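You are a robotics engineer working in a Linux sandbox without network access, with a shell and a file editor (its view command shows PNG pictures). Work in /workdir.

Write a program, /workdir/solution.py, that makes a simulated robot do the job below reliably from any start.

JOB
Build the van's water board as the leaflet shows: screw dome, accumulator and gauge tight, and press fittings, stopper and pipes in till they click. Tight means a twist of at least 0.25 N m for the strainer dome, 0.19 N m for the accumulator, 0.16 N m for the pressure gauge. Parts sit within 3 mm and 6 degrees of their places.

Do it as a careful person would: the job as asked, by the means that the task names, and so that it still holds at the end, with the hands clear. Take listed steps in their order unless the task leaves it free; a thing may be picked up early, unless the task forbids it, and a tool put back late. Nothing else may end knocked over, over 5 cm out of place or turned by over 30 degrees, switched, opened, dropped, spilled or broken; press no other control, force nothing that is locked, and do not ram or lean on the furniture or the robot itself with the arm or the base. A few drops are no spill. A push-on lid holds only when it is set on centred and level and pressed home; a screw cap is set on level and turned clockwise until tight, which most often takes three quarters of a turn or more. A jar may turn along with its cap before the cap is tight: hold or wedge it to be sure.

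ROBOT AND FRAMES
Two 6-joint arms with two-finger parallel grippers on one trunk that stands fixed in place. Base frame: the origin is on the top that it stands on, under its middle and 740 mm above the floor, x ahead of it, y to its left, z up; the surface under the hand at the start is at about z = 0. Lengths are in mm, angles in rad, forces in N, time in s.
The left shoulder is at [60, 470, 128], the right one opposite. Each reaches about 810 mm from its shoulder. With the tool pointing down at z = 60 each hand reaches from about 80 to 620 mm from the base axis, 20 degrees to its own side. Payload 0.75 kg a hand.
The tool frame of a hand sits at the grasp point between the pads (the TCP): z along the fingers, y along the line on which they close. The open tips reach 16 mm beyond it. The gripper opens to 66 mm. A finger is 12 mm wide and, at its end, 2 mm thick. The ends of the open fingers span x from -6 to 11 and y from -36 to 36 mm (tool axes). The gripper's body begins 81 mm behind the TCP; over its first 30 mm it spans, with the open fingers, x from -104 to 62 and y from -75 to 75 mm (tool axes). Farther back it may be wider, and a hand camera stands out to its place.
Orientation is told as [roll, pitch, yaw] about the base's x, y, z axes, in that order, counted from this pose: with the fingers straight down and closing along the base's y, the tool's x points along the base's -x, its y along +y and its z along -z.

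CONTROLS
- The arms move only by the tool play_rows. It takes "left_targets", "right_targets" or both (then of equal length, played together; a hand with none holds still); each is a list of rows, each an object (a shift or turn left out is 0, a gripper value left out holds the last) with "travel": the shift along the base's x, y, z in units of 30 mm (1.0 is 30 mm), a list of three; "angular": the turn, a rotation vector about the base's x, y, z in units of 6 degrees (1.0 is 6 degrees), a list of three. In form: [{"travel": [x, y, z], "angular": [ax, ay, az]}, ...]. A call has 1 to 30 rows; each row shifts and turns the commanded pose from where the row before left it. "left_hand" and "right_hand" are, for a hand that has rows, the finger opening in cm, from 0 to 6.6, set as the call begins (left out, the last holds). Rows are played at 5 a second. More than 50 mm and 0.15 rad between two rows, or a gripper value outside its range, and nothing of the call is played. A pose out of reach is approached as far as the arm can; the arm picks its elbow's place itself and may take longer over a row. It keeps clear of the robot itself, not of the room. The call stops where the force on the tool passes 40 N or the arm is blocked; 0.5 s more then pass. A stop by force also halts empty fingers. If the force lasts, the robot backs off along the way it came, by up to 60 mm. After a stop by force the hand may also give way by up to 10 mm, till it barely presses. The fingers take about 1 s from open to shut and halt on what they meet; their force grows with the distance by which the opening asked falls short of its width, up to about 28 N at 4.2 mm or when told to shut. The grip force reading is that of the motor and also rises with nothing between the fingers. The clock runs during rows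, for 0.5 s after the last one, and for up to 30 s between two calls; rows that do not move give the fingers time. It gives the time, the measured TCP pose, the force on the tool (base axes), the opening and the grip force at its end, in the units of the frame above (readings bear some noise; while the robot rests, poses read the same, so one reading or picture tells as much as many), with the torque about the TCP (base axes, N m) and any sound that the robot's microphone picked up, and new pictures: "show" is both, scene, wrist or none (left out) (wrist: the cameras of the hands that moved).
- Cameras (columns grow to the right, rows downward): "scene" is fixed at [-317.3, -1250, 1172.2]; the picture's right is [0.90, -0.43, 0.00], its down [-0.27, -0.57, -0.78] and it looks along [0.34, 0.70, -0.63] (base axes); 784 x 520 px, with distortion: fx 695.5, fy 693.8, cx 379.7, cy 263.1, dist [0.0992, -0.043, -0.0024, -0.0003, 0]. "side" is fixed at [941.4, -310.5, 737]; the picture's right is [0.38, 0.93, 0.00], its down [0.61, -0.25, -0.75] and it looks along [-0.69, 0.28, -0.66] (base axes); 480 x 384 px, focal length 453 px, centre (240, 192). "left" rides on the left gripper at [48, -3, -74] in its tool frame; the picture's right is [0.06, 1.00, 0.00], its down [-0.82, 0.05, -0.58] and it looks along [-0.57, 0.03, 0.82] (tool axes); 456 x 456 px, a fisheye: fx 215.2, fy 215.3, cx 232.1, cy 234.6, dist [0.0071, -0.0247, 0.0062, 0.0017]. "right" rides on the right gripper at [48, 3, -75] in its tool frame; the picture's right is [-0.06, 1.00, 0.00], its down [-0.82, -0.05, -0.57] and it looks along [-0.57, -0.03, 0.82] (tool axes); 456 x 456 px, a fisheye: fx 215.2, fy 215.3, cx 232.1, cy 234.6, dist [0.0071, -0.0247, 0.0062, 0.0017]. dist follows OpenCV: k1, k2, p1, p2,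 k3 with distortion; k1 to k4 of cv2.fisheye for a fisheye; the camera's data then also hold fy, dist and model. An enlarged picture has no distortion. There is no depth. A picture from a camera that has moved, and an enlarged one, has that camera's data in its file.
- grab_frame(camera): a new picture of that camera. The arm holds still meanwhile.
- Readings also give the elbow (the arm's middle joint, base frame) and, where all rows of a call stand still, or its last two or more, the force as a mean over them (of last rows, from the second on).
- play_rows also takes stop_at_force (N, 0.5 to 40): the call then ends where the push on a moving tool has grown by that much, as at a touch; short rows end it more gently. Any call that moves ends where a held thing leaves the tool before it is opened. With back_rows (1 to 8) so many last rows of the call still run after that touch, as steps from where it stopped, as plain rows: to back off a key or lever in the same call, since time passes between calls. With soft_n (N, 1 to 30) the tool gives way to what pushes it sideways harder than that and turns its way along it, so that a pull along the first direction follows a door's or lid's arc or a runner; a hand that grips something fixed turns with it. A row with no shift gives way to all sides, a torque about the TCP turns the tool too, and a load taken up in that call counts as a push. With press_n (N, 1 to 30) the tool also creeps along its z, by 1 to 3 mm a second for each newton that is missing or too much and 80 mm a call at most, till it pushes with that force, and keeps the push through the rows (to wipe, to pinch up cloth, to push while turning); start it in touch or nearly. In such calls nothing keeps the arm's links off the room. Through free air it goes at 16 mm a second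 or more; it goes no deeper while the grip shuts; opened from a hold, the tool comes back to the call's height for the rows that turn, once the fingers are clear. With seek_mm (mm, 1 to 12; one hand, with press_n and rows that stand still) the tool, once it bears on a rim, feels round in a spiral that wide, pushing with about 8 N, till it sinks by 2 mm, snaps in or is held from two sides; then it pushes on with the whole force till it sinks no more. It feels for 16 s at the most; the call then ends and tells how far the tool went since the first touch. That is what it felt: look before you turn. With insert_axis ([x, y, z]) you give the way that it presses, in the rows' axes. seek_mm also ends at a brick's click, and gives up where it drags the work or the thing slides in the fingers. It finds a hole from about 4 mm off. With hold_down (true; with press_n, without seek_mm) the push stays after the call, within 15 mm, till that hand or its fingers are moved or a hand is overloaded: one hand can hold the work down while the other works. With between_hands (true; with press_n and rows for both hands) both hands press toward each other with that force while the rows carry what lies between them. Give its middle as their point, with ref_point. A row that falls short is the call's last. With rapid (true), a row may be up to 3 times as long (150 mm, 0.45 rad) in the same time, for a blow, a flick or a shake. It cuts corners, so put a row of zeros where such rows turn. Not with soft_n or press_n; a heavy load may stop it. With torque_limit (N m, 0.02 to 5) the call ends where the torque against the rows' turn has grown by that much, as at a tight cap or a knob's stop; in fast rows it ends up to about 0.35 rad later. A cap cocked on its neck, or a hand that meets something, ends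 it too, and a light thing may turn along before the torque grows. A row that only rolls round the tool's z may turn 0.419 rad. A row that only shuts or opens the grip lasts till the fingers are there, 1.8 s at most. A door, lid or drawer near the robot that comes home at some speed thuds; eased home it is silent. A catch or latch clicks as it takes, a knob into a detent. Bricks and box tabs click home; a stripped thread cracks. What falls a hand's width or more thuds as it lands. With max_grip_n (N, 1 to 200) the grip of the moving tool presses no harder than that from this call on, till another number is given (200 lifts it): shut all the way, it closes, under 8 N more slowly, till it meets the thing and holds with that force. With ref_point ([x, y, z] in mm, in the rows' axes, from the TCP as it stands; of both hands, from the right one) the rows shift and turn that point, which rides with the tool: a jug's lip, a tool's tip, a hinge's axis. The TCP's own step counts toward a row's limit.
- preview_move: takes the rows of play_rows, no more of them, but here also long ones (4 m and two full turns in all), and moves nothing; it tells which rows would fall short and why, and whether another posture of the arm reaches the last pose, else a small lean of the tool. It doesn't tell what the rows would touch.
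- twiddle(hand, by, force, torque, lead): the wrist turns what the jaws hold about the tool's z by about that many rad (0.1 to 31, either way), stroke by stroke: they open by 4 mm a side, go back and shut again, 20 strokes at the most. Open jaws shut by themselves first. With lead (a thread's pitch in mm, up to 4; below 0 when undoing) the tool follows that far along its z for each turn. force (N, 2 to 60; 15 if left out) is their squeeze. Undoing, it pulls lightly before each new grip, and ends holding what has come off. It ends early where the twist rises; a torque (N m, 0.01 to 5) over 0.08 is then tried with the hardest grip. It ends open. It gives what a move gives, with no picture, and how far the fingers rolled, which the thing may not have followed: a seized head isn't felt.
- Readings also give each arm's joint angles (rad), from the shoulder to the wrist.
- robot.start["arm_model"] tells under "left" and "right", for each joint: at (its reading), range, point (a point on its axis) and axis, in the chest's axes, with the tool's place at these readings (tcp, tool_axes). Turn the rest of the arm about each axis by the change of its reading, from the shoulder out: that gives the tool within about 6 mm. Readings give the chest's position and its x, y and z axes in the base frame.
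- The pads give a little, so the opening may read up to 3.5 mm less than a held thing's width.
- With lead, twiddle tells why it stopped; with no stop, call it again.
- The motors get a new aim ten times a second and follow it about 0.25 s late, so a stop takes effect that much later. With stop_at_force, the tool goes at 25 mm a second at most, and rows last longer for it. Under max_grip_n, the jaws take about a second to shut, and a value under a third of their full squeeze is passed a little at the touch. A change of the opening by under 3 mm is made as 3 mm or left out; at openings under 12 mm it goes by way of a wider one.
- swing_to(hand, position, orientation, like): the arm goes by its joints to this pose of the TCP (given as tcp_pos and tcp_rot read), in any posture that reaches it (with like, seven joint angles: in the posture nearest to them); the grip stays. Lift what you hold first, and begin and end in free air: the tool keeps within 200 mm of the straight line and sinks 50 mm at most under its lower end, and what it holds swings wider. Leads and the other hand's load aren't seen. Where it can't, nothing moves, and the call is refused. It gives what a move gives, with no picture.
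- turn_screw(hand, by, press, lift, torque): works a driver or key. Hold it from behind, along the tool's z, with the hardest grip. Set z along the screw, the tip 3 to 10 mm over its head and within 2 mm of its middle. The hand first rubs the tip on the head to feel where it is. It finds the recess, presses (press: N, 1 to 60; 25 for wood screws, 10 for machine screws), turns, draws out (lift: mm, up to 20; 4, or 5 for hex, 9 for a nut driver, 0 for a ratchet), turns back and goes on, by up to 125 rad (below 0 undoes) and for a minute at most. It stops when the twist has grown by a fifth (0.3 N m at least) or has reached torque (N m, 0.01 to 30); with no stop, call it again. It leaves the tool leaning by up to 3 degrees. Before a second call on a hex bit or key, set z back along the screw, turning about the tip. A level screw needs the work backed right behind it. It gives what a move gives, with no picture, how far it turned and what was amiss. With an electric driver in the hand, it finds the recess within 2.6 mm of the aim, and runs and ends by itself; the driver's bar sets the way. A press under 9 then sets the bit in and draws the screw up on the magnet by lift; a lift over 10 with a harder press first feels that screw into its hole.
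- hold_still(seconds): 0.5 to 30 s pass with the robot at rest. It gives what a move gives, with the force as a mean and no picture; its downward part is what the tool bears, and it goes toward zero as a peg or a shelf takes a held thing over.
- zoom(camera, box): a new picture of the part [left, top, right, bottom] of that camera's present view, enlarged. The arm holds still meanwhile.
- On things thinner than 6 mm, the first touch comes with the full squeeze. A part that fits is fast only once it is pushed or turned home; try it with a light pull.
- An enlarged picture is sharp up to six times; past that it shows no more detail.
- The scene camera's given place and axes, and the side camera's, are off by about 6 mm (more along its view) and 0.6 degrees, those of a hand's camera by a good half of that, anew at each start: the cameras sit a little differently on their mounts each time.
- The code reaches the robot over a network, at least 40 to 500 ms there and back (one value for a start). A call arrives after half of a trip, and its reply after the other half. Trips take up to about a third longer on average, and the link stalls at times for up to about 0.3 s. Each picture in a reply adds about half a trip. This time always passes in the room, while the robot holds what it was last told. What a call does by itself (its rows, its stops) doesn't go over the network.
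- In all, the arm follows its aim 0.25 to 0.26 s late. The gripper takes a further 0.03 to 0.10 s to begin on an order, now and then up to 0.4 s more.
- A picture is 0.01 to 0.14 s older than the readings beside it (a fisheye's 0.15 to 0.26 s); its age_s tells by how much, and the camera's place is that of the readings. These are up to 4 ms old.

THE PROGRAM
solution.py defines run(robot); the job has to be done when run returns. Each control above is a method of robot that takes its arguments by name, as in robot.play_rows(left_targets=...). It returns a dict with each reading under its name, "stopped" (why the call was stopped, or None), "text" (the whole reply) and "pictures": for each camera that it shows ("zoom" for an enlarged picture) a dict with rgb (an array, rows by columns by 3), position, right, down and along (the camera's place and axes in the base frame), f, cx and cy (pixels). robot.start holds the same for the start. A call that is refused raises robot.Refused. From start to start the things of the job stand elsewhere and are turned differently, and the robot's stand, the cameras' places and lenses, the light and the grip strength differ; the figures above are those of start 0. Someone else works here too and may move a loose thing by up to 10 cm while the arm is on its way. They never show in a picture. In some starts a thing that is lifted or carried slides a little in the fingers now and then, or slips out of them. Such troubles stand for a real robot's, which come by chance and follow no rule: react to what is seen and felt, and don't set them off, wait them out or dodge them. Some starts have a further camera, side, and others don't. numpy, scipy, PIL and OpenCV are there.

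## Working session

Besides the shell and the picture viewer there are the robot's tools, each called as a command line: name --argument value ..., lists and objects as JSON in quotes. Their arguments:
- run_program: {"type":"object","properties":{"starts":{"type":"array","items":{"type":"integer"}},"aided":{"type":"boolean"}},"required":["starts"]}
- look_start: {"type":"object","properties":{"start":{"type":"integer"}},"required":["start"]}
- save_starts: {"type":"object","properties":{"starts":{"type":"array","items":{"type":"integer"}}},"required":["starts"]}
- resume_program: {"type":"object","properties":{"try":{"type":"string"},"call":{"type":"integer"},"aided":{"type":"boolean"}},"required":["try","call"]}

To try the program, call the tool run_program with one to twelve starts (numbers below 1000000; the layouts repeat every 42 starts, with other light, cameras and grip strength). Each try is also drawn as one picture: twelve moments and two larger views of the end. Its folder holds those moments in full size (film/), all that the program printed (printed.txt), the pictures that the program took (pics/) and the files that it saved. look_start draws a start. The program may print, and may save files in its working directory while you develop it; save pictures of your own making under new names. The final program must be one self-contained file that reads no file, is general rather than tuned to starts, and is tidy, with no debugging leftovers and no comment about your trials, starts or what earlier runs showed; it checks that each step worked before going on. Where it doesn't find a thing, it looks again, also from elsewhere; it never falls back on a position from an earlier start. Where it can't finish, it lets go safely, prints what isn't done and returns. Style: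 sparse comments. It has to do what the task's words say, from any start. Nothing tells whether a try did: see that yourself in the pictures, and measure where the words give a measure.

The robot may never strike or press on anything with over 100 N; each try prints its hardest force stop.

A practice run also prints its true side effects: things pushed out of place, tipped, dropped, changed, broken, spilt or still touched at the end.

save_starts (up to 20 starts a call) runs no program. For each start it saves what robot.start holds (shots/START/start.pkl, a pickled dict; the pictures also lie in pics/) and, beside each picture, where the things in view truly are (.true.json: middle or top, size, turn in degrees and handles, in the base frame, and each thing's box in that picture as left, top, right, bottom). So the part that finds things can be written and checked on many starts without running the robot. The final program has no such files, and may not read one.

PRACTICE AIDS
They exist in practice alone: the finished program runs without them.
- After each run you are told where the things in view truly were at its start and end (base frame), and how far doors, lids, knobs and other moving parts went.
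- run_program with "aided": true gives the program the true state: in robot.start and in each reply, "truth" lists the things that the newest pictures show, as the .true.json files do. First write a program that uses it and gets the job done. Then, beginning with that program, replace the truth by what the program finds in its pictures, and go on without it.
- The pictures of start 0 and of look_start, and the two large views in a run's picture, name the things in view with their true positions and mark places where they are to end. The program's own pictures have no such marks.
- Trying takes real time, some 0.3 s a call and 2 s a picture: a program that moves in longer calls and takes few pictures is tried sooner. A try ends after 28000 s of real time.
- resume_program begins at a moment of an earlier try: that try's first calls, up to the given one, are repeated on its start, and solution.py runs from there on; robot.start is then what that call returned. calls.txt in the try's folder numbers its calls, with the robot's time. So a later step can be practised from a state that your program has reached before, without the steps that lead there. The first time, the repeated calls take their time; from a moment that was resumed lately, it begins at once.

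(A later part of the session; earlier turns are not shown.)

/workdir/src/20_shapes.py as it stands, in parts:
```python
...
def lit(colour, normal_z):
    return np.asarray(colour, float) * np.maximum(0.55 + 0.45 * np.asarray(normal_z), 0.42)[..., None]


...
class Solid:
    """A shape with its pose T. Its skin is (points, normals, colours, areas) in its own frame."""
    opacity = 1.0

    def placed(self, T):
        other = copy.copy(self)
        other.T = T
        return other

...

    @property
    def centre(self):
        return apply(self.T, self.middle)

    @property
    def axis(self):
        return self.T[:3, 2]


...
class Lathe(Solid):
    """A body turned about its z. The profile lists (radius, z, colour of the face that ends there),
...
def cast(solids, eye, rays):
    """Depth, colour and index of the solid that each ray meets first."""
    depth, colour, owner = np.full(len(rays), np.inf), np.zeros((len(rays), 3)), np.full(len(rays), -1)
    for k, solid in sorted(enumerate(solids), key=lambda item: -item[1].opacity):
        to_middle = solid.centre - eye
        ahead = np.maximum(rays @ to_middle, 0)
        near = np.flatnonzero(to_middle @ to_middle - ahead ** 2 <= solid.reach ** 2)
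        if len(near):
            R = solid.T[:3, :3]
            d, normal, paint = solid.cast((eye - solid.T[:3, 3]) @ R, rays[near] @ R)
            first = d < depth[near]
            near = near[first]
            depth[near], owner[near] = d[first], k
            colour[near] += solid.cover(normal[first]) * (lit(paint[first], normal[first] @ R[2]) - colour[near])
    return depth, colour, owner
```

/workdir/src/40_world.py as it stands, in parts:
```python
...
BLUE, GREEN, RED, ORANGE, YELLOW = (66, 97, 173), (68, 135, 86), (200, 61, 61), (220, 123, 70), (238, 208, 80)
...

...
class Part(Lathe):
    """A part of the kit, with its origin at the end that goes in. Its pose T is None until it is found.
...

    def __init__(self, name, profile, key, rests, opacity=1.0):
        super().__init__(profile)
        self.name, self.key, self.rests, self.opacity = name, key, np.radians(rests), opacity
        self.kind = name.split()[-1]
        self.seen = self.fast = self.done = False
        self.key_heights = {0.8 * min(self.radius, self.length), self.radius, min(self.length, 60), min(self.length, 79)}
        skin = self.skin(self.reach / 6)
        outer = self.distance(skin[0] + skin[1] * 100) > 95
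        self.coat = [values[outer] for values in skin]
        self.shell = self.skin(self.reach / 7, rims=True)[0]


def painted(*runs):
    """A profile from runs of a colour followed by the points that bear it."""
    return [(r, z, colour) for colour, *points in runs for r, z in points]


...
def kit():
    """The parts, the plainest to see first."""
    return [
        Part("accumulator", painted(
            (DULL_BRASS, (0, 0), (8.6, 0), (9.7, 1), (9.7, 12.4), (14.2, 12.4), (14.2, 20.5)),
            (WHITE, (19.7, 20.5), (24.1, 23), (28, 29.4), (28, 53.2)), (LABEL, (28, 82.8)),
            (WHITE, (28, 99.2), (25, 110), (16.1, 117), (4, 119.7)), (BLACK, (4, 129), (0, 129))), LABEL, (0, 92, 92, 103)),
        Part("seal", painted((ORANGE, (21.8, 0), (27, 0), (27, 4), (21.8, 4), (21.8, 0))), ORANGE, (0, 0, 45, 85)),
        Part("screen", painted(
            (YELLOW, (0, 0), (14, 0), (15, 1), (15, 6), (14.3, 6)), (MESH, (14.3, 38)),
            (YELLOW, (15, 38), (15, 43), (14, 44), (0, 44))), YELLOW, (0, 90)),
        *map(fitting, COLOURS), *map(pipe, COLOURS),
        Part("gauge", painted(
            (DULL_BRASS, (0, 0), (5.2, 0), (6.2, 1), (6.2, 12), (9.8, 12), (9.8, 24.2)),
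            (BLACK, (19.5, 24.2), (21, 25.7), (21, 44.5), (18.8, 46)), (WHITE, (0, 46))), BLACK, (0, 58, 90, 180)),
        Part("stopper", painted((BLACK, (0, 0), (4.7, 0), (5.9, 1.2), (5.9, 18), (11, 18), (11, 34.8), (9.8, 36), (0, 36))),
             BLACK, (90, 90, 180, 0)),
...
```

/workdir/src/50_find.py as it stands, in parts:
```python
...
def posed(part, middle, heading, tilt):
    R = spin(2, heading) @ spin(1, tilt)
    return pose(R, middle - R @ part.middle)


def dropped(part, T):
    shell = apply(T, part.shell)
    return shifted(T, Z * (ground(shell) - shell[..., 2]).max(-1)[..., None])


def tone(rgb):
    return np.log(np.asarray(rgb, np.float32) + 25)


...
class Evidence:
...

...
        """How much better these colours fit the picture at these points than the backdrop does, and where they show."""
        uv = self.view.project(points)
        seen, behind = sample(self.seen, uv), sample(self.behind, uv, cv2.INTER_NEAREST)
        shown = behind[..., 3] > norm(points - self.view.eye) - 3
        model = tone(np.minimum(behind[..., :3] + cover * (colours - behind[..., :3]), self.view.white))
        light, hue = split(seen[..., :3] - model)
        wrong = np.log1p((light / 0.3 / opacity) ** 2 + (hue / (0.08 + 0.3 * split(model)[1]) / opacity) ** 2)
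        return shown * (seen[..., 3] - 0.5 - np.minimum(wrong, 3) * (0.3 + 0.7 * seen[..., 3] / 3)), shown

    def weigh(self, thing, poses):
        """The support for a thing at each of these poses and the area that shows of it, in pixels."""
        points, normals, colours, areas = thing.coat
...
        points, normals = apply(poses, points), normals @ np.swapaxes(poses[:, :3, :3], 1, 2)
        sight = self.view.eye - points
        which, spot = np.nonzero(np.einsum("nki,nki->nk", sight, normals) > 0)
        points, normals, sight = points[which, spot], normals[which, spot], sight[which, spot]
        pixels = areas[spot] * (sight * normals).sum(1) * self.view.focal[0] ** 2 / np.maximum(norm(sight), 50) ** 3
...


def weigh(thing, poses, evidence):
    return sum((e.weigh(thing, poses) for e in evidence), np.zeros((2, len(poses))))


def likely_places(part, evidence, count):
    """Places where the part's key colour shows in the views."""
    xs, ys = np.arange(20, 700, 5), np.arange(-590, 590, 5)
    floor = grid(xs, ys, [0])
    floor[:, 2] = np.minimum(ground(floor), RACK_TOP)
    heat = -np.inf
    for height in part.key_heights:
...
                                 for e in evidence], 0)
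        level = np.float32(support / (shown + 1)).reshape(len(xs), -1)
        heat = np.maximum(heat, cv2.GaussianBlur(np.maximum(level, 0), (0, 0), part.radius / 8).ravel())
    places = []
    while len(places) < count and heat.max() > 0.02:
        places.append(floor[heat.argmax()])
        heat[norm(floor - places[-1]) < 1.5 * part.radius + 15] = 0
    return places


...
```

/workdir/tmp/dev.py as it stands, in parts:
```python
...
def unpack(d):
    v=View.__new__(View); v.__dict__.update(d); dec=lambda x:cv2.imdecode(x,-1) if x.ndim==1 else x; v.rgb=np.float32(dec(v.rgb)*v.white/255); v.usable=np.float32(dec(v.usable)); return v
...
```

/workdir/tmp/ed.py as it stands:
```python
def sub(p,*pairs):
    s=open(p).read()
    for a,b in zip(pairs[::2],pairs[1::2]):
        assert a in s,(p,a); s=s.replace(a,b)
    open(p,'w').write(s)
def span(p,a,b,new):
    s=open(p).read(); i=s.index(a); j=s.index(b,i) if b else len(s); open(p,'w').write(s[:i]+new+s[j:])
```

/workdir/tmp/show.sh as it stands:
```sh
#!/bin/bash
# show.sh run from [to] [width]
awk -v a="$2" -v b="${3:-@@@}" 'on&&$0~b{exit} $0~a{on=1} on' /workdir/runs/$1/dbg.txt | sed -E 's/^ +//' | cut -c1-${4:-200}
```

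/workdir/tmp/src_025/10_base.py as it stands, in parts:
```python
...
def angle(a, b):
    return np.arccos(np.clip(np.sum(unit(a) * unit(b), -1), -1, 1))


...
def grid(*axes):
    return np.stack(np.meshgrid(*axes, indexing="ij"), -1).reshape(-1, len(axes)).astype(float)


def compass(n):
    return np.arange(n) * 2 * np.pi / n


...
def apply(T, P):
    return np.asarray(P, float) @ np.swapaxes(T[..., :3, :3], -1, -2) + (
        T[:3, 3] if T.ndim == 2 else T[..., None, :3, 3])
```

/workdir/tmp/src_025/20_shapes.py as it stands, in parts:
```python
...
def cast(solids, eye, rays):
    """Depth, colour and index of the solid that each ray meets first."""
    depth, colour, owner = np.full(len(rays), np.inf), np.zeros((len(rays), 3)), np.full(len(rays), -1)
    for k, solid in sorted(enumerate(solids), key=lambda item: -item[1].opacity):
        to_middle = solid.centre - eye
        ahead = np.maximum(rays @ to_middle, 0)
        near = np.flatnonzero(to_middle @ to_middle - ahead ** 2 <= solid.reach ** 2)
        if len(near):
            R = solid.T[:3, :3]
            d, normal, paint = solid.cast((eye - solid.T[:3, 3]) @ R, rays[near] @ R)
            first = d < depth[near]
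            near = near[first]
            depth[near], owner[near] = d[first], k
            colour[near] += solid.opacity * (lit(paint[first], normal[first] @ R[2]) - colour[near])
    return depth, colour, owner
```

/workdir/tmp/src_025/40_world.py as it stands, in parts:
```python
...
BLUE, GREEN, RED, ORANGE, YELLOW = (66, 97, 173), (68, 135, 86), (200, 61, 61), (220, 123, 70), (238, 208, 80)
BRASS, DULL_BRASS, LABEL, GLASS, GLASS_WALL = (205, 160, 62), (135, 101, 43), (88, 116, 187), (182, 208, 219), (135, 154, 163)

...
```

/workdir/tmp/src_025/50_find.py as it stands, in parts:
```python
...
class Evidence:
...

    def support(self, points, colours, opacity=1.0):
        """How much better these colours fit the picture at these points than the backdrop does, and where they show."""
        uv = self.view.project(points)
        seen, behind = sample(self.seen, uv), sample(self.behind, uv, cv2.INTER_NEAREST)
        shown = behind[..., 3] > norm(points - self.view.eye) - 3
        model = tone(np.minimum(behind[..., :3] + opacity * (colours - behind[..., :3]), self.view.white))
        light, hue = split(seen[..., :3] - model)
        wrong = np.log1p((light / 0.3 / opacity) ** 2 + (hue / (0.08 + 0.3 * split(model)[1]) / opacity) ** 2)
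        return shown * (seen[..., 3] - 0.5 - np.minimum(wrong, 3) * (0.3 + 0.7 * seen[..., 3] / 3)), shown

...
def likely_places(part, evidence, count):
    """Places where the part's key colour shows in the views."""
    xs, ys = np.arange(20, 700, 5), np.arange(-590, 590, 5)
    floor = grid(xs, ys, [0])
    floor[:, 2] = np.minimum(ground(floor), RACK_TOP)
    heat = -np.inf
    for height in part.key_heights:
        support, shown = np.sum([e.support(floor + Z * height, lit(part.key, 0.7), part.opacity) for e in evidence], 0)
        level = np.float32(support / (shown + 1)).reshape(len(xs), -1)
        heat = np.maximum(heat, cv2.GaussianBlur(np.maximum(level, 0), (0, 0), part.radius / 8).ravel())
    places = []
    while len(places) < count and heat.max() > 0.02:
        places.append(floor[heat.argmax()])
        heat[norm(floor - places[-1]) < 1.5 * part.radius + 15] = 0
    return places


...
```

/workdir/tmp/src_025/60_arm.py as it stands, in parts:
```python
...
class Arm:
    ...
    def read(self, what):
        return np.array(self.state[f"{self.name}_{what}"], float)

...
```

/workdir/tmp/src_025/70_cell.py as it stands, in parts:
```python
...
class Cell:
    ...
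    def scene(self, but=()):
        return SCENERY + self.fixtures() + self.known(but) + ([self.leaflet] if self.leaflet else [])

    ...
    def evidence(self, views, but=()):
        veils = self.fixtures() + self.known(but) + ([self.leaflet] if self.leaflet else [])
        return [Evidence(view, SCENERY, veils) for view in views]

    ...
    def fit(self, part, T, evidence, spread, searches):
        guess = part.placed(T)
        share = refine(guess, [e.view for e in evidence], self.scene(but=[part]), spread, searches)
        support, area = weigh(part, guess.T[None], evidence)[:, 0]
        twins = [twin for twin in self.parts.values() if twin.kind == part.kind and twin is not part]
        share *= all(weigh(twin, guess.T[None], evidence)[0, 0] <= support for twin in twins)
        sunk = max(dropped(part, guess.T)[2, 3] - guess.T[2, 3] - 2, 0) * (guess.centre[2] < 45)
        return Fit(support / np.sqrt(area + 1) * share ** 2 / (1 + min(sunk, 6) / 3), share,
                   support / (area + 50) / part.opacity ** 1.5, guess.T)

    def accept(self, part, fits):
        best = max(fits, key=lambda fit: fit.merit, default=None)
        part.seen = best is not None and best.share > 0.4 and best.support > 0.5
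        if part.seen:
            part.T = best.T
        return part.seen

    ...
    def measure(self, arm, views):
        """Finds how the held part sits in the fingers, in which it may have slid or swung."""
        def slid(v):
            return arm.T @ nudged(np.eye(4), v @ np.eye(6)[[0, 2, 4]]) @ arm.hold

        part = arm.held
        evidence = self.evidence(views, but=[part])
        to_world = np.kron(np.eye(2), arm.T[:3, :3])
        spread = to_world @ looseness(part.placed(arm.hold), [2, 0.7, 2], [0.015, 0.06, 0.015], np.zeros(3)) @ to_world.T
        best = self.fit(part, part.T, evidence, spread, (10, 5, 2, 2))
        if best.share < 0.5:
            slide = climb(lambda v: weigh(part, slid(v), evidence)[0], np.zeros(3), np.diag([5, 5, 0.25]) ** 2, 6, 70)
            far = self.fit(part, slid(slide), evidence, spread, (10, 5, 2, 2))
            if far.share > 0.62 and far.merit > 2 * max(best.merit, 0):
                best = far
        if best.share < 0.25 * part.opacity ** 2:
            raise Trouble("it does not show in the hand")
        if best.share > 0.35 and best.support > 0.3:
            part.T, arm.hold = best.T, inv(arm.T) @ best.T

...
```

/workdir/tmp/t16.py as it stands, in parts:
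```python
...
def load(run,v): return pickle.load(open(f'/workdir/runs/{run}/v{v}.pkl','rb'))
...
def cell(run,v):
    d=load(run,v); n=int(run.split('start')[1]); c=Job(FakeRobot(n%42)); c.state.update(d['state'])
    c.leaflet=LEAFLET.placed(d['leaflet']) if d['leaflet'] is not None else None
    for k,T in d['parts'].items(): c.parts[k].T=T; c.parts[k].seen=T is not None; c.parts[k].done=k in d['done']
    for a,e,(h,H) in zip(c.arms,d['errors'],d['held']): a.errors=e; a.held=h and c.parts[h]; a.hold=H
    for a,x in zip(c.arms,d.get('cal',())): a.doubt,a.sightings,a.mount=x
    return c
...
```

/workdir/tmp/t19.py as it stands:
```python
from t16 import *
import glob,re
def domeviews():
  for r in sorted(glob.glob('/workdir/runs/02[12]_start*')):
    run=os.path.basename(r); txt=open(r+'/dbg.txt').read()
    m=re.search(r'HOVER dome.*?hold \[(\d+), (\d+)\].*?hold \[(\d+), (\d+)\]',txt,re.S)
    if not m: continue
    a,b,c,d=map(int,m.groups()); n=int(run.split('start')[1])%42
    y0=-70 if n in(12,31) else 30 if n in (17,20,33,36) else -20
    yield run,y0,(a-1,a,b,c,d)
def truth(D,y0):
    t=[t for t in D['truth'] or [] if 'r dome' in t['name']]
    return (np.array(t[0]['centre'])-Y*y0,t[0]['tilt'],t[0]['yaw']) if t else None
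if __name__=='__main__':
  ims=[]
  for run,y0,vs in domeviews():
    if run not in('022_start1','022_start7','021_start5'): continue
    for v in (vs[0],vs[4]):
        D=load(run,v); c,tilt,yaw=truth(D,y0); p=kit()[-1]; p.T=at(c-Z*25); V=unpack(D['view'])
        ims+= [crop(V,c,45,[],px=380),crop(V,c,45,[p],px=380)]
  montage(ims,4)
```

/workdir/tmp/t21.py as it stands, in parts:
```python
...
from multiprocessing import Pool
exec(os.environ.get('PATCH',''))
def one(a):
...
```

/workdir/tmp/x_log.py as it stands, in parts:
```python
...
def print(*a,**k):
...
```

View /workdir/tmp/a.png

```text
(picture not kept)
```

```bash
cd /workdir; python - <<'E'
exec(open('tmp/ed.py').read())
sub('src/20_shapes.py','''    @property
    def centre(self):''','''    def cover(self, normals):
        """How much of the backdrop the skin hides; the ends of a clear part are thicker than its sides."""
        return self.opacity + (1 - self.opacity) * 0.7 * normals[:, 2:] ** 6

    @property
    def centre(self):''',
"colour[near] += solid.opacity * (","colour[near] += solid.cover(normal[first]) * (")
sub('src/50_find.py',"def support(self, points, colours, opacity=1.0):","def support(self, points, colours, cover, opacity):",
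"behind[..., :3] + opacity * (","behind[..., :3] + cover * (",
"        points, normals, colours, areas = thing.coat\n","        points, normals, colours, areas = thing.coat\n        cover = thing.cover(normals)\n",
"""        return np.array([np.bincount(which, pixels * value, len(poses))
                         for value in self.support(points, lit(colours[spot], normals[:, 2]), thing.opacity)])""",
"""        values = self.support(points, lit(colours[spot], normals[:, 2]), cover[spot], thing.opacity)
        return np.array([np.bincount(which, pixels * value, len(poses)) for value in values])""",
"        support, shown = np.sum([e.support(floor + Z * height, lit(part.key, 0.7), part.opacity) for e in evidence], 0)",
"        support, shown = np.sum([e.support(floor + Z * height, lit(part.key, 0.7), part.cover(Z[None]), part.opacity)\n                                 for e in evidence], 0)")
span('src/40_world.py','        Part("dome"','\n\n\n','''        Part("dome", painted((GLASS, (0, 47), (22, 47), (22, 0), (26, 0), (26, 46), (22, 50), (0, 50))),
             GLASS, (0, 0, 17, 17, 78, 90, 180), opacity=0.5)]''')
sub('src/40_world.py',"BRASS, DULL_BRASS, LABEL, GLASS, GLASS_WALL = (205, 160, 62), (135, 101, 43), (88, 116, 187), (182, 208, 219), (135, 154, 163)",
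"BRASS, DULL_BRASS, LABEL, GLASS = (205, 160, 62), (135, 101, 43), (88, 116, 187), (186, 202, 212)")
E
cd tmp; python t21.py
mk(){ echo "
_k=kit
def kit(): return _k()[:-1]+[Part('dome',painted($1),GLASS,(0,0,17,17,78,90,180),opacity=0.5)]"; }
echo B; PATCH="$(mk '(GLASS,(0,47),(22,47),(22,0),(26,0),(26,46)),((170,180,188),(23.5,49),(22,48)),(GLASS,(0,48))')" python t21.py
echo C; PATCH="$(mk '(GLASS,(0,46),(22,46),(22,0),(26,0),(26,46)),((155,165,172),(22,47.3)),(GLASS,(0,47.3))')" python t21.py
```

```text
1 [-0.4 -0.7 -2.6] [-0.7   0.64  0.32] [2.76 0.48 1.04] | 0 [-0.4 -0.7 -2.6] [-0.7   0.64  0.32] [-1.9   0.58 -0.39] | 
1 [0.3 3.9 0.2] [-0.7   0.56  0.44] [4.9  0.47 1.2 ] | 0 [0.3 3.9 0.2] [-0.7   0.56  0.44] [0.73 0.41 0.26] | 
1 [0.3 0.6 0.8] [-0.76  0.41  0.5 ] [3.68 0.43 1.19] | 1 [-1.3  0.5  0.8] [-0.75  0.44  0.49] [1.58 0.47 0.95] | 
find miss 0 mean [ 0.1 -0.3 -0.5  2.2] rms [0.9 0.9 1.3 2.8] max [1.8 2.2 3.7 7.6] share [0.61 0.65 0.73] sup [1.   1.68 1.93]
pick miss 0 mean [ 0.6 -0.1 -0.7  2.2] rms [1.2 1.  1.3 2.9] max [2.5 2.4 2.9 6.9] share [0.43 0.6  0.74] sup [1.59 3.95 4.42]
hold1 miss 0 mean [-0.5  0.7 -0.7 -0.9] rms [1.5 1.1 2.9 2. ] max [5.5 2.3 5.5 3.8] share [0.41 0.46 0.54] sup [1.19 1.66 3.03]
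hold2 miss 0 mean [-0.2  0.3 -2.3 -0.6] rms [1.5 0.8 3.4 1.2] max [5.8 1.9 5.5 2.4] share [0.35 0.47 0.53] sup [1.69 2.11 3.22]
tip miss 4 mean [-0.8  0.3 -2.4  1.8] rms [2.6 1.  3.5 2.5] max [9.2 2.3 5.5 7.9] share [0. 0. 0.] sup [0. 0. 0.]
check miss 0 mean [ 0.2  0.4 -1.2  1.6] rms [0.8 1.  1.9 2.2] max [1.6 2.8 4.3 5.6] share [0.6  0.64 0.71] sup [3.06 3.39 3.59]
B
1 [-0.4 -0.7 -2.6] [-0.7   0.64  0.32] [2.76 0.48 1.04] | 0 [-0.4 -0.7 -2.6] [-0.7   0.64  0.32] [-1.9   0.58 -0.39] | 
1 [0.3 3.9 0.2] [-0.7   0.56  0.44] [4.9  0.47 1.2 ] | 0 [0.3 3.9 0.2] [-0.7   0.56  0.44] [0.73 0.41 0.26] | 
1 [0.3 0.6 0.8] [-0.76  0.41  0.5 ] [3.68 0.43 1.19] | 1 [-1.3  0.5  0.8] [-0.75  0.44  0.49] [1.58 0.47 0.95] | 
find miss 0 mean [ 0.2 -0.3 -0.6  2.4] rms [0.9 1.1 1.3 3. ] max [1.8 2.3 3.7 7.6] share [0.61 0.65 0.74] sup [1.   1.67 1.93]
pick miss 1 mean [ 0.7 -0.1 -0.7  2.5] rms [1.2 1.2 1.4 3.3] max [2.5 3.1 2.9 6.9] share [0.28 0.54 0.76] sup [1.59 3.94 4.46]
hold1 miss 0 mean [-0.5  0.7 -0.7 -0.9] rms [1.5 1.1 2.9 2. ] max [5.5 2.3 5.5 3.8] share [0.39 0.46 0.54] sup [1.19 1.66 3.02]
hold2 miss 0 mean [-0.2  0.3 -2.3 -0.6] rms [1.5 0.8 3.4 1.2] max [5.8 1.9 5.5 2.4] share [0.35 0.47 0.52] sup [1.69 2.11 3.17]
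tip miss 4 mean [-0.8  0.3 -2.4  1.8] rms [2.6 1.  3.5 2.5] max [9.2 2.3 5.5 7.9] share [0. 0. 0.] sup [0. 0. 0.]
check miss 0 mean [ 0.2  0.4 -1.2  1.6] rms [0.8 1.  1.9 2.2] max [1.6 2.8 4.3 5.6] share [0.6  0.64 0.71] sup [3.06 3.39 3.59]
C
1 [-0.4 -0.7 -2.6] [-0.7   0.64  0.32] [2.76 0.48 1.04] | 0 [-0.4 -0.7 -2.6] [-0.7   0.64  0.32] [-1.9   0.58 -0.39] | 
1 [0.3 3.9 0.2] [-0.7   0.56  0.44] [4.9  0.47 1.2 ] | 0 [0.3 3.9 0.2] [-0.7   0.56  0.44] [0.73 0.41 0.26] | 
1 [0.3 0.6 0.8] [-0.76  0.41  0.5 ] [3.68 0.43 1.19] | 1 [-1.3  0.5  0.8] [-0.75  0.44  0.49] [1.58 0.47 0.95] | 
find miss 0 mean [ 0.1 -0.3 -0.5  2.2] rms [0.9 0.9 1.3 2.8] max [1.8 2.2 3.7 7.6] share [0.61 0.65 0.73] sup [1.   1.68 1.93]
pick miss 0 mean [ 0.6 -0.1 -0.7  2.2] rms [1.2 1.  1.3 2.9] max [2.5 2.4 2.9 6.9] share [0.43 0.6  0.74] sup [1.59 3.95 4.42]
hold1 miss 0 mean [-0.5  0.7 -0.7 -0.9] rms [1.5 1.1 2.9 2. ] max [5.5 2.3 5.5 3.8] share [0.41 0.46 0.54] sup [1.19 1.66 3.03]
hold2 miss 0 mean [-0.2  0.3 -2.3 -0.6] rms [1.5 0.8 3.4 1.2] max [5.8 1.9 5.5 2.4] share [0.35 0.47 0.53] sup [1.69 2.11 3.22]
tip miss 4 mean [-0.8  0.3 -2.4  1.8] rms [2.6 1.  3.5 2.5] max [9.2 2.3 5.5 7.9] share [0. 0. 0.] sup [0. 0. 0.]
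check miss 0 mean [ 0.2  0.4 -1.2  1.6] rms [0.8 1.  1.9 2.2] max [1.6 2.8 4.3 5.6] share [0.6  0.64 0.71] sup [3.06 3.39 3.59]
```

```bash
cd /workdir; python - <<'E'
exec(open('tmp/ed.py').read())
sub('tmp/t21.py',"exec(os.environ.get('PATCH',''))","import dev; exec(os.environ.get('PATCH',''),vars(dev))")
sub('src/50_find.py','def tone(rgb):','''def settled(part, T):
    """The pose in which the ground would let the part stand at that place, if it is near T; else T."""
    heading, tilt = grid(compass(24), np.arange(0, 0.42, 0.02)).T
    poses = dropped(part, posed(part, apply(T, part.middle), heading, tilt))
    lowest = poses[apply(poses, [part.middle])[:, 0, 2].argmin()]
    near = angle(lowest[:3, 2], T[:3, 2]) < 0.2 and abs(lowest[2, 3] - T[2, 3]) < 5 and T[2, 3] < PLATE_TOP
    return lowest if near else T


def tone(rgb):''')
sub('src/70_cell.py',"            part.T = best.T\n","            part.T = settled(part, best.T) if part.opacity < 1 else best.T\n",
"        best = self.fit(part, part.T, evidence, spread, (10, 5, 2, 2))","        best = self.fit(part, part.T, evidence, spread * part.opacity ** 5, (10, 5, 2, 2))")
E
cd tmp; python t21.py | tail -6
mk(){ echo "
_k=kit
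def kit(): return _k()[:-1]+[Part('dome',painted($1),GLASS,(0,0,17,17,78,90,180),opacity=0.5)]"; }
echo B; PATCH="$(mk '(GLASS,(0,47),(22,47),(22,0),(26,0),(26,45.5)),((165,175,182),(22,49.3)),(GLASS,(0,49.3))')" python t21.py
echo C; PATCH="$(mk '(GLASS,(0,46),(22,46),(22,0),(26,0),(26,46)),((155,165,172),(22,47.3)),(GLASS,(0.2,47.3),(0,50))')" python t21.py
cd ..; cat > solution.py <<'E'
def run(robot):
    def say(tag):
        r=robot.grab_frame(camera="right")
        print(tag,[(t['centre'],t['tilt']) for t in r.get('truth',[]) if 'r dome' in t['name']])
    robot.play_rows(left_targets=[{"travel":[0,0,0.2]},{"travel":[0.02,-0.02,0.1]},{}]); say('lift')
    robot.play_rows(left_targets=[{},{}],left_hand=6.6); say('open66')
E
```

```text
find miss 0 mean [ 0.3 -0.6 -0.1 -0.3] rms [1.  1.1 0.1 0.8] max [2.5 2.3 0.5 2.8] share [0.57 0.65 0.74] sup [1.   1.55 1.93]
pick miss 0 mean [ 0.5 -0.2 -0.  -0.4] rms [1.1 0.8 0.1 1.2] max [2.5 1.9 0.5 5.1] share [0.45 0.61 0.76] sup [1.6  3.94 4.35]
hold1 miss 0 mean [-0.6  0.3  0.  -3.1] rms [1.4 0.7 1.7 3.4] max [3.2 1.9 3.6 5.9] share [0.37 0.4  0.5 ] sup [1.4  1.89 3.09]
hold2 miss 0 mean [-0.   0.5  0.   0.2] rms [1.4 1.  1.8 3.4] max [3.4 3.5 4.1 7.9] share [0.31 0.41 0.48] sup [1.5  2.21 2.89]
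tip miss 4 mean [0.3 0.7 0.2 3.5] rms [3.  1.7 1.7 4.1] max [6.2 6.5 3.9 7.4] share [0. 0. 0.] sup [0. 0. 0.]
check miss 0 mean [ 0.2  0.4 -1.2  1.6] rms [0.8 1.  1.9 2.2] max [1.6 2.8 4.3 5.6] share [0.6  0.64 0.71] sup [3.06 3.39 3.59]
B
1 [-1.8 -1.  -1.9] [-0.68  0.66  0.32] [2.51 0.45 0.92] | 0 [-1.8 -1.  -1.9] [-0.68  0.66  0.32] [-1.72  0.49 -0.44] | 
1 [0.9 4.4 2.4] [-0.59  0.65  0.47] [5.35 0.44 1.13] | 0 [0.9 4.4 2.4] [-0.59  0.65  0.47] [-0.67  0.41 -0.19] | 
0 [-0.3 -0.1  1.5] [-0.75  0.55  0.36] [3.62 0.4  0.95] | 1 [-3.   0.7  1.3] [-0.72  0.59  0.36] [3.09 0.59 0.84] | 
find miss 0 mean [ 0.  -0.7 -0.1 -0.4] rms [0.9 1.1 0.2 1.2] max [1.8 2.3 0.7 4.2] share [0.64 0.68 0.74] sup [0.98 1.7  1.96]
pick miss 2 mean [ 0.3 -0.2 -0.  -0.1] rms [0.9 1.  0.1 0.6] max [1.9 2.3 0.3 2.4] share [0.34 0.63 0.72] sup [1.62 3.99 4.36]
hold1 miss 0 mean [-0.7  0.3 -0.2 -1.5] rms [1.6 0.7 2.  6.7] max [ 4.7  1.9  5.6 26.3] share [0.39 0.42 0.49] sup [1.25 1.69 3.06]
hold2 miss 0 mean [-0.5  0.2 -0.1  1.2] rms [1.7 0.5 2.  6.5] max [ 5.5  1.5  5.3 26.4] share [0.31 0.43 0.49] sup [1.72 2.13 2.92]
tip miss 4 mean [-1.3  0.1  0.2  4.4] rms [4.9 0.8 2.1 7.4] max [16.9  2.2  5.3 27. ] share [0. 0. 0.] sup [0. 0. 0.]
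check miss 0 mean [0.3 0.2 0.1 1.2] rms [0.5 0.8 0.9 1.7] max [1.  2.6 2.5 4.6] share [0.58 0.67 0.73] sup [2.99 3.27 3.5 ]
C
1 [3.  2.1 4.2] [ 0.49 -0.19  0.85] [2.47 0.41 0.76] | 0 [3.  2.1 4.2] [ 0.49 -0.19  0.85] [-2.11  0.49 -0.43] | 
1 [-1.   3.   2.8] [-0.72  0.5   0.48] [5.51 0.45 1.1 ] | 0 [-1.   3.   2.8] [-0.72  0.5   0.48] [1.28 0.48 0.26] | 
1 [1.2 9.  5.2] [0.42 0.36 0.83] [3.65 0.46 0.74] | 0 [1.2 9.  5.2] [0.42 0.36 0.83] [0.89 0.47 0.4 ] | 
find miss 0 mean [ 0.1 -0.  -0.1 -0.4] rms [0.6 0.9 0.2 1. ] max [1.5 2.2 0.8 4. ] share [0.63 0.69 0.76] sup [1.05 1.74 1.99]
pick miss 0 mean [ 0.2  0.  -0.1 -0.5] rms [0.7 0.7 0.2 1.4] max [1.8 1.6 0.6 5.1] share [0.5  0.62 0.67] sup [1.62 3.89 4.38]
hold1 miss 0 mean [-0.7  0.3 -0.1 -2.7] rms [1.4 0.6 1.7 3.1] max [3.1 1.9 3.6 5. ] share [0.41 0.47 0.54] sup [1.47 2.18 3.  ]
hold2 miss 0 mean [-0.4  0.2 -0.1  0.1] rms [1.1 0.5 1.5 2.3] max [2.8 1.  3.9 5.3] share [0.42 0.5  0.53] sup [0.87 2.19 3.29]
tip miss 4 mean [-0.6  0.2  0.   2.4] rms [2.3 0.8 1.4 2.7] max [4.7 2.1 3.7 4.3] share [0. 0. 0.] sup [0. 0. 0.]
check miss 0 mean [-0.3  0.5 -0.7  2. ] rms [0.8 0.8 0.9 2.3] max [1.7 1.5 2.  3.7] share [0.62 0.67 0.69] sup [3.2  3.83 3.94]
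```

resume_program --try "025_start60" --call 108 --aided true

```text
start 60: the program ran to its end; ended at 240 s after 4 calls; force stops 0; side effects: none; picture: runs/031_start60/film.png
truly, at the start (base frame, mm): dome seal middle [325.0, 230.0, 19.0], turned -90.0 degrees; strainer screen middle [198.0, 201.0, 31.0], turned -64.0 degrees; strainer dome middle [483.0, 364.0, 31.0], turned -74.0 degrees; accumulator middle [255.0, 312.0, 36.0], turned -64.0 degrees; pressure gauge middle [345.0, 372.0, 32.0], turned -78.0 degrees; check fitting middle [465.0, -383.0, 21.0], turned -16.0 degrees; pipe tail middle [380.0, -320.0, 49.0], turned -90.0 degrees; check fitting middle [192.0, -363.0, 21.0], turned 173.0 degrees; pipe tail middle [380.0, -390.0, 49.0], turned -90.0 degrees; check fitting middle [377.0, -455.0, 20.0], turned -126.0 degrees; pipe tail middle [380.0, -250.0, 49.0], turned -90.0 degrees; port stopper middle [545.0, -232.0, 11.0], turned 30.0 degrees; manifold plate middle [340.0, -20.0, 36.0], turned -90.0 degrees; water kit board middle [330.0, -20.0, 15.0], turned -90.0 degrees; water board leaflet middle [607.0, 1.0, 133.0], turned -90.0 degrees
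truly, at the end (base frame, mm): dome seal middle [382.0, 88.0, 51.0], turned 106.0 degrees; strainer screen middle [382.0, 88.0, 73.0], turned 37.0 degrees; strainer dome middle [377.0, 87.0, 85.0], turned -122.0 degrees; accumulator middle [255.0, 312.0, 36.0], turned -64.0 degrees; pressure gauge middle [345.0, 372.0, 32.0], turned -78.0 degrees; check fitting middle [465.0, -383.0, 21.0], turned -15.0 degrees; pipe tail middle [380.0, -320.0, 49.0], turned -90.0 degrees; check fitting middle [192.0, -363.0, 21.0], turned 173.0 degrees; pipe tail middle [380.0, -390.0, 49.0], turned -90.0 degrees; check fitting middle [377.0, -455.0, 19.0], turned -126.0 degrees; pipe tail middle [380.0, -250.0, 49.0], turned -90.0 degrees; port stopper middle [545.0, -232.0, 11.0], turned 30.0 degrees; manifold plate middle [340.0, -20.0, 36.0], turned -90.0 degrees; water kit board middle [330.0, -20.0, 15.0], turned -90.0 degrees; water board leaflet middle [607.0, 1.0, 133.0], turned -90.0 degrees; wire spool middle [870.0, 10.0, 193.0], turned 90.0 degrees
lift [([379.0, 92.0, 89.0], 1)]
open66 [([377.0, 87.0, 85.0], 5)]
```

```bash
cd /workdir; python - <<'E'
exec(open('tmp/ed.py').read())
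sub('src/40_world.py','def painted(*runs):','''class Dome(Part):
    """A clear part whose frosted ceiling shows through its walls."""
    opacity = 0.5
    ceiling = Lathe([(0, 46), (22, 46, GLASS), (22, 47, GLASS), (0, 47, GLASS)])

    def cover(self, normals):
        return self.opacity + 0.35 * normals[:, 2:] ** 6

    def cast(self, eye, rays):
        depth, normal, paint = super().cast(eye, rays)
        paint = paint * (1 - 0.18 * normal[:, 2:] ** 2)
        inner = self.ceiling.cast(eye, rays)
        hit = np.isfinite(inner[0])
        depth[hit], normal[hit], paint[hit] = (values[hit] for values in inner)
        return depth, normal, paint


def painted(*runs):''','Part("dome"','Dome("dome"',", 90, 180), opacity=0.5)]",", 90, 180))]",
"key, rests, opacity=1.0):","key, rests):","self.name, self.key, self.rests, self.opacity = name, key, np.radians(rests), opacity","self.name, self.key, self.rests = name, key, np.radians(rests)")
span('src/20_shapes.py','        """How much of the backdrop','\n    @property','''        """How much of the backdrop the skin hides where it has these normals."""
        return np.ones((len(normals), 1))
''')
E
cd tmp; python t21.py; for p in 0 2; do echo pow $p; sed -i -E "s/spread \* part.opacity \*\* [0-9]/spread * part.opacity ** $p/" ../src/70_cell.py; python t21.py | grep -E 'hold|tip'; done
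```

```text
1 [-2.7 -0.7 -2.1] [-0.66  0.69  0.3 ] [3.01 0.49 0.91] | 0 [-2.7 -0.7 -2.1] [-0.66  0.69  0.3 ] [-2.02  0.52 -0.45] | 
1 [-0.5  4.6  0.4] [-0.72  0.56  0.41] [5.34 0.48 1.08] | 0 [-0.5  4.6  0.4] [-0.72  0.56  0.41] [1.24 0.52 0.22] | 
1 [-0.   0.8  1.2] [-0.76  0.4   0.5 ] [4.12 0.44 1.2 ] | 1 [-0.2  1.7  1.2] [-0.72  0.48  0.5 ] [2.6  0.56 1.03] | 
find miss 0 mean [ 0.3  0.3 -0.1 -0.2] rms [0.9 0.9 0.1 0.8] max [2.4 1.8 0.5 2.8] share [0.65 0.72 0.79] sup [1.   1.55 1.93]
pick miss 0 mean [ 0.3  0.  -0.1 -0.2] rms [0.8 0.6 0.1 0.8] max [1.8 1.4 0.5 2.8] share [0.62 0.65 0.76] sup [1.58 3.92 4.31]
hold1 miss 0 mean [-0.4  0.3 -0.1 -2.8] rms [1.2 0.7 1.7 3.2] max [2.9 1.9 3.6 5.2] share [0.31 0.38 0.47] sup [1.02 2.15 2.54]
hold2 miss 0 mean [-0.2  0.2  0.   0.1] rms [1.  0.5 1.6 3.2] max [2.3 1.1 3.9 7.8] share [0.31 0.46 0.52] sup [0.53 1.96 2.92]
tip miss 4 mean [0.1 0.1 0.2 3. ] rms [2.2 0.8 1.6 3.7] max [4.2 2.2 3.6 8.4] share [0. 0. 0.] sup [0. 0. 0.]
check miss 0 mean [-0.3  0.2 -0.7  1.9] rms [0.8 0.4 0.8 2.4] max [1.5 1.  1.9 6.7] share [0.69 0.71 0.73] sup [2.98 3.45 3.76]
pow 0
hold1 miss 0 mean [-0.7  0.6 -0.4 -0.9] rms [1.1 0.9 1.4 1.4] max [2.4 2.4 2.7 3. ] share [0.38 0.49 0.56] sup [1.2  1.49 2.45]
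hold2 miss 0 mean [-0.5  0.6 -0.9  0.3] rms [1.  1.  1.2 1.7] max [2.3 2.7 2.7 3.5] share [0.42 0.57 0.61] sup [0.62 2.11 2.67]
tip miss 4 mean [-1.3  0.7 -0.8  2.3] rms [1.9 1.4 1.2 2.5] max [3.9 4.  2.7 3.9] share [0. 0. 0.] sup [0. 0. 0.]
pow 2
hold1 miss 0 mean [-0.5  0.4 -0.5 -1.5] rms [1.  0.7 1.6 1.9] max [2.1 1.7 3.2 3.5] share [0.38 0.46 0.54] sup [1.31 1.47 2.43]
hold2 miss 0 mean [-0.4  0.4 -0.9 -0.3] rms [0.9 0.7 1.1 1.3] max [1.8 1.9 2.5 3.2] share [0.48 0.53 0.59] sup [0.69 2.14 2.67]
tip miss 4 mean [-1.1  0.4 -0.8  1.8] rms [1.7 0.7 1.2 2.1] max [3.  1.1 2.5 3.7] share [0. 0. 0.] sup [0. 0. 0.]
```

```bash
cd /workdir; python - <<'E'
exec(open('tmp/ed.py').read())
sub('src/70_cell.py',"spread * part.opacity ** 2, (10","spread, (10","self.scene(but=[part]), spread, searches)","self.scene(but=[part]), spread * part.opacity ** 2, searches)")
E
cd tmp; python t21.py; ./show.sh 025_start51 'INSTALL green pipe' 'SEARCH' 150 | grep -v '^#' | head -24
```

```text
1 [-2.5 -0.4 -2.5] [-0.68  0.67  0.29] [3.08 0.51 0.88] | 0 [-2.5 -0.4 -2.5] [-0.68  0.67  0.29] [-1.46  0.5  -0.39] | 
1 [-0.5  4.8  0.5] [-0.72  0.55  0.42] [5.58 0.49 1.08] | 0 [-0.5  4.8  0.5] [-0.72  0.55  0.42] [0.69 0.42 0.2 ] | 
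1 [-0.1  1.   1.4] [-0.76  0.4   0.51] [4.63 0.45 1.2 ] | 1 [-0.5  0.4  1.4] [-0.75  0.41  0.51] [1.82 0.47 0.95] | 
find miss 0 mean [ 0.4  0.4 -0.1 -0.2] rms [1.  1.  0.1 0.8] max [2.8 2.5 0.5 2.8] share [0.63 0.71 0.76] sup [1.01 1.69 1.93]
pick miss 1 mean [ 0.4  0.  -0.1 -0.1] rms [0.8 0.6 0.1 0.4] max [1.8 1.3 0.5 2. ] share [0.36 0.55 0.7 ] sup [1.57 3.91 4.31]
hold1 miss 0 mean [-0.5  0.4 -0.5 -1.5] rms [1.  0.7 1.6 1.9] max [2.1 1.7 3.2 3.5] share [0.37 0.46 0.54] sup [1.31 1.47 2.46]
hold2 miss 0 mean [-0.4  0.4 -0.9 -0.3] rms [0.9 0.7 1.1 1.3] max [1.8 1.9 2.5 3.2] share [0.47 0.51 0.58] sup [0.69 2.18 2.76]
tip miss 4 mean [-1.1  0.4 -0.8  1.8] rms [1.7 0.7 1.2 2.1] max [3.  1.1 2.5 3.7] share [0. 0. 0.] sup [0. 0. 0.]
check miss 0 mean [ 0.   0.2 -0.6  1.1] rms [0.7 0.5 0.8 1.2] max [1.2 0.9 1.5 2.2] share [0.61 0.66 0.72] sup [2.89 3.4  3.69]
INSTALL green pipe
PICK green pipe right tilt 9.7 at 54.0 open 30.0 [379.4 -368.9 9.3] [.00 -.01 1.0]
look121 r .87 [-.30 -.07 -.28]
seen green pipe [379.7 -369.2 48.9] [.01 -.01 1.0] moved [.23 -.12 -.46] [17.5 .68 1.1]
HOVER green pipe right tilt 10.0 at 54.0 open 30.0 [294.0 36.0 80.5] [.00 .00 1.0]
look122 r .89 [.30 .32 .06]
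look123 l .86 [.03 -.09 .07]
!! green pipe: it does not show in the hand
SET_DOWN green pipe right tilt 9.7 at 54.5 open 30.0 [379.3 -368.6 8.9] [.01 -.01 1.0]
look124 r .83 [-.11 .15 -.13]
hold [124] [1.8 .27 .51] [1.7 .25 .54] [.00 .00 .00 .00 .00 .00]
look125 r .85 [-.11 .07 -.07]
seen green pipe [379.0 -369.1 48.6] [.01 -.02 1.0] moved [-1.1 .31 -.29] [18.4 .71 1.1]
PICK green pipe right tilt 1.3 at 54.0 open 30.0 [378.5 -368.3 8.6] [.01 -.02 1.0]
look126 r .62 [.13 .01 .23]
seen green pipe [378.9 -369.0 48.4] [.01 -.01 1.0] moved [-.13 .09 -.27] [39.0 .88 1.3]
HOVER green pipe right tilt .00 at 54.0 open 30.0 [294.0 36.0 80.5] [.00 .00 1.0]
look127 r .91 [.36 .07 .13]
look128 l .85 [.05 -.08 .16]
hold [127, 128] [27.7 .66 1.2] [1.7 .94 -.43 -.43 1.9 .02]
look129 r .92 [.01 -.04 -.10]
look130 l .84 [-.15 -.03 .02]
hold [129, 130] [14.0 .58 .95] [.16 -.15 .97 .03 -.00 -.00]
press 14
```

```bash
cd /workdir/tmp; V=1 python t21.py | grep nan; cat > t22.py <<'E'
from t16 import *
run='025_start51'
for vs in ((121,),(122,123),(127,128),(131,132)):
    c=cell(run,vs[-1]); p=c.parts['green pipe']; E=c.evidence([unpack(load(run,v)['view']) for v in vs],but=[p])
    print(vs,[weigh(c.parts[n+' pipe'],p.T[None],E)[:,0].round() for n in COLOURS])
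E
python t22.py; S=60 python t16.py 025_start51 "green pipe" 122 123 131 132
```

```text
022_start2 [ nan  nan  nan  nan 0.36 2.05]
(121,) [array([1099., 1045.]), array([1153., 1045.]), array([1138., 1045.])]
(122, 123) [array([1006., 2198.]), array([1343., 2198.]), array([1225., 2198.])]
(127, 128) [array([2052., 2639.]), array([3243., 2639.]), array([1942., 2639.])]
(131, 132) [array([1358., 1047.]), array([1391., 1047.]), array([1465., 1047.])]
```

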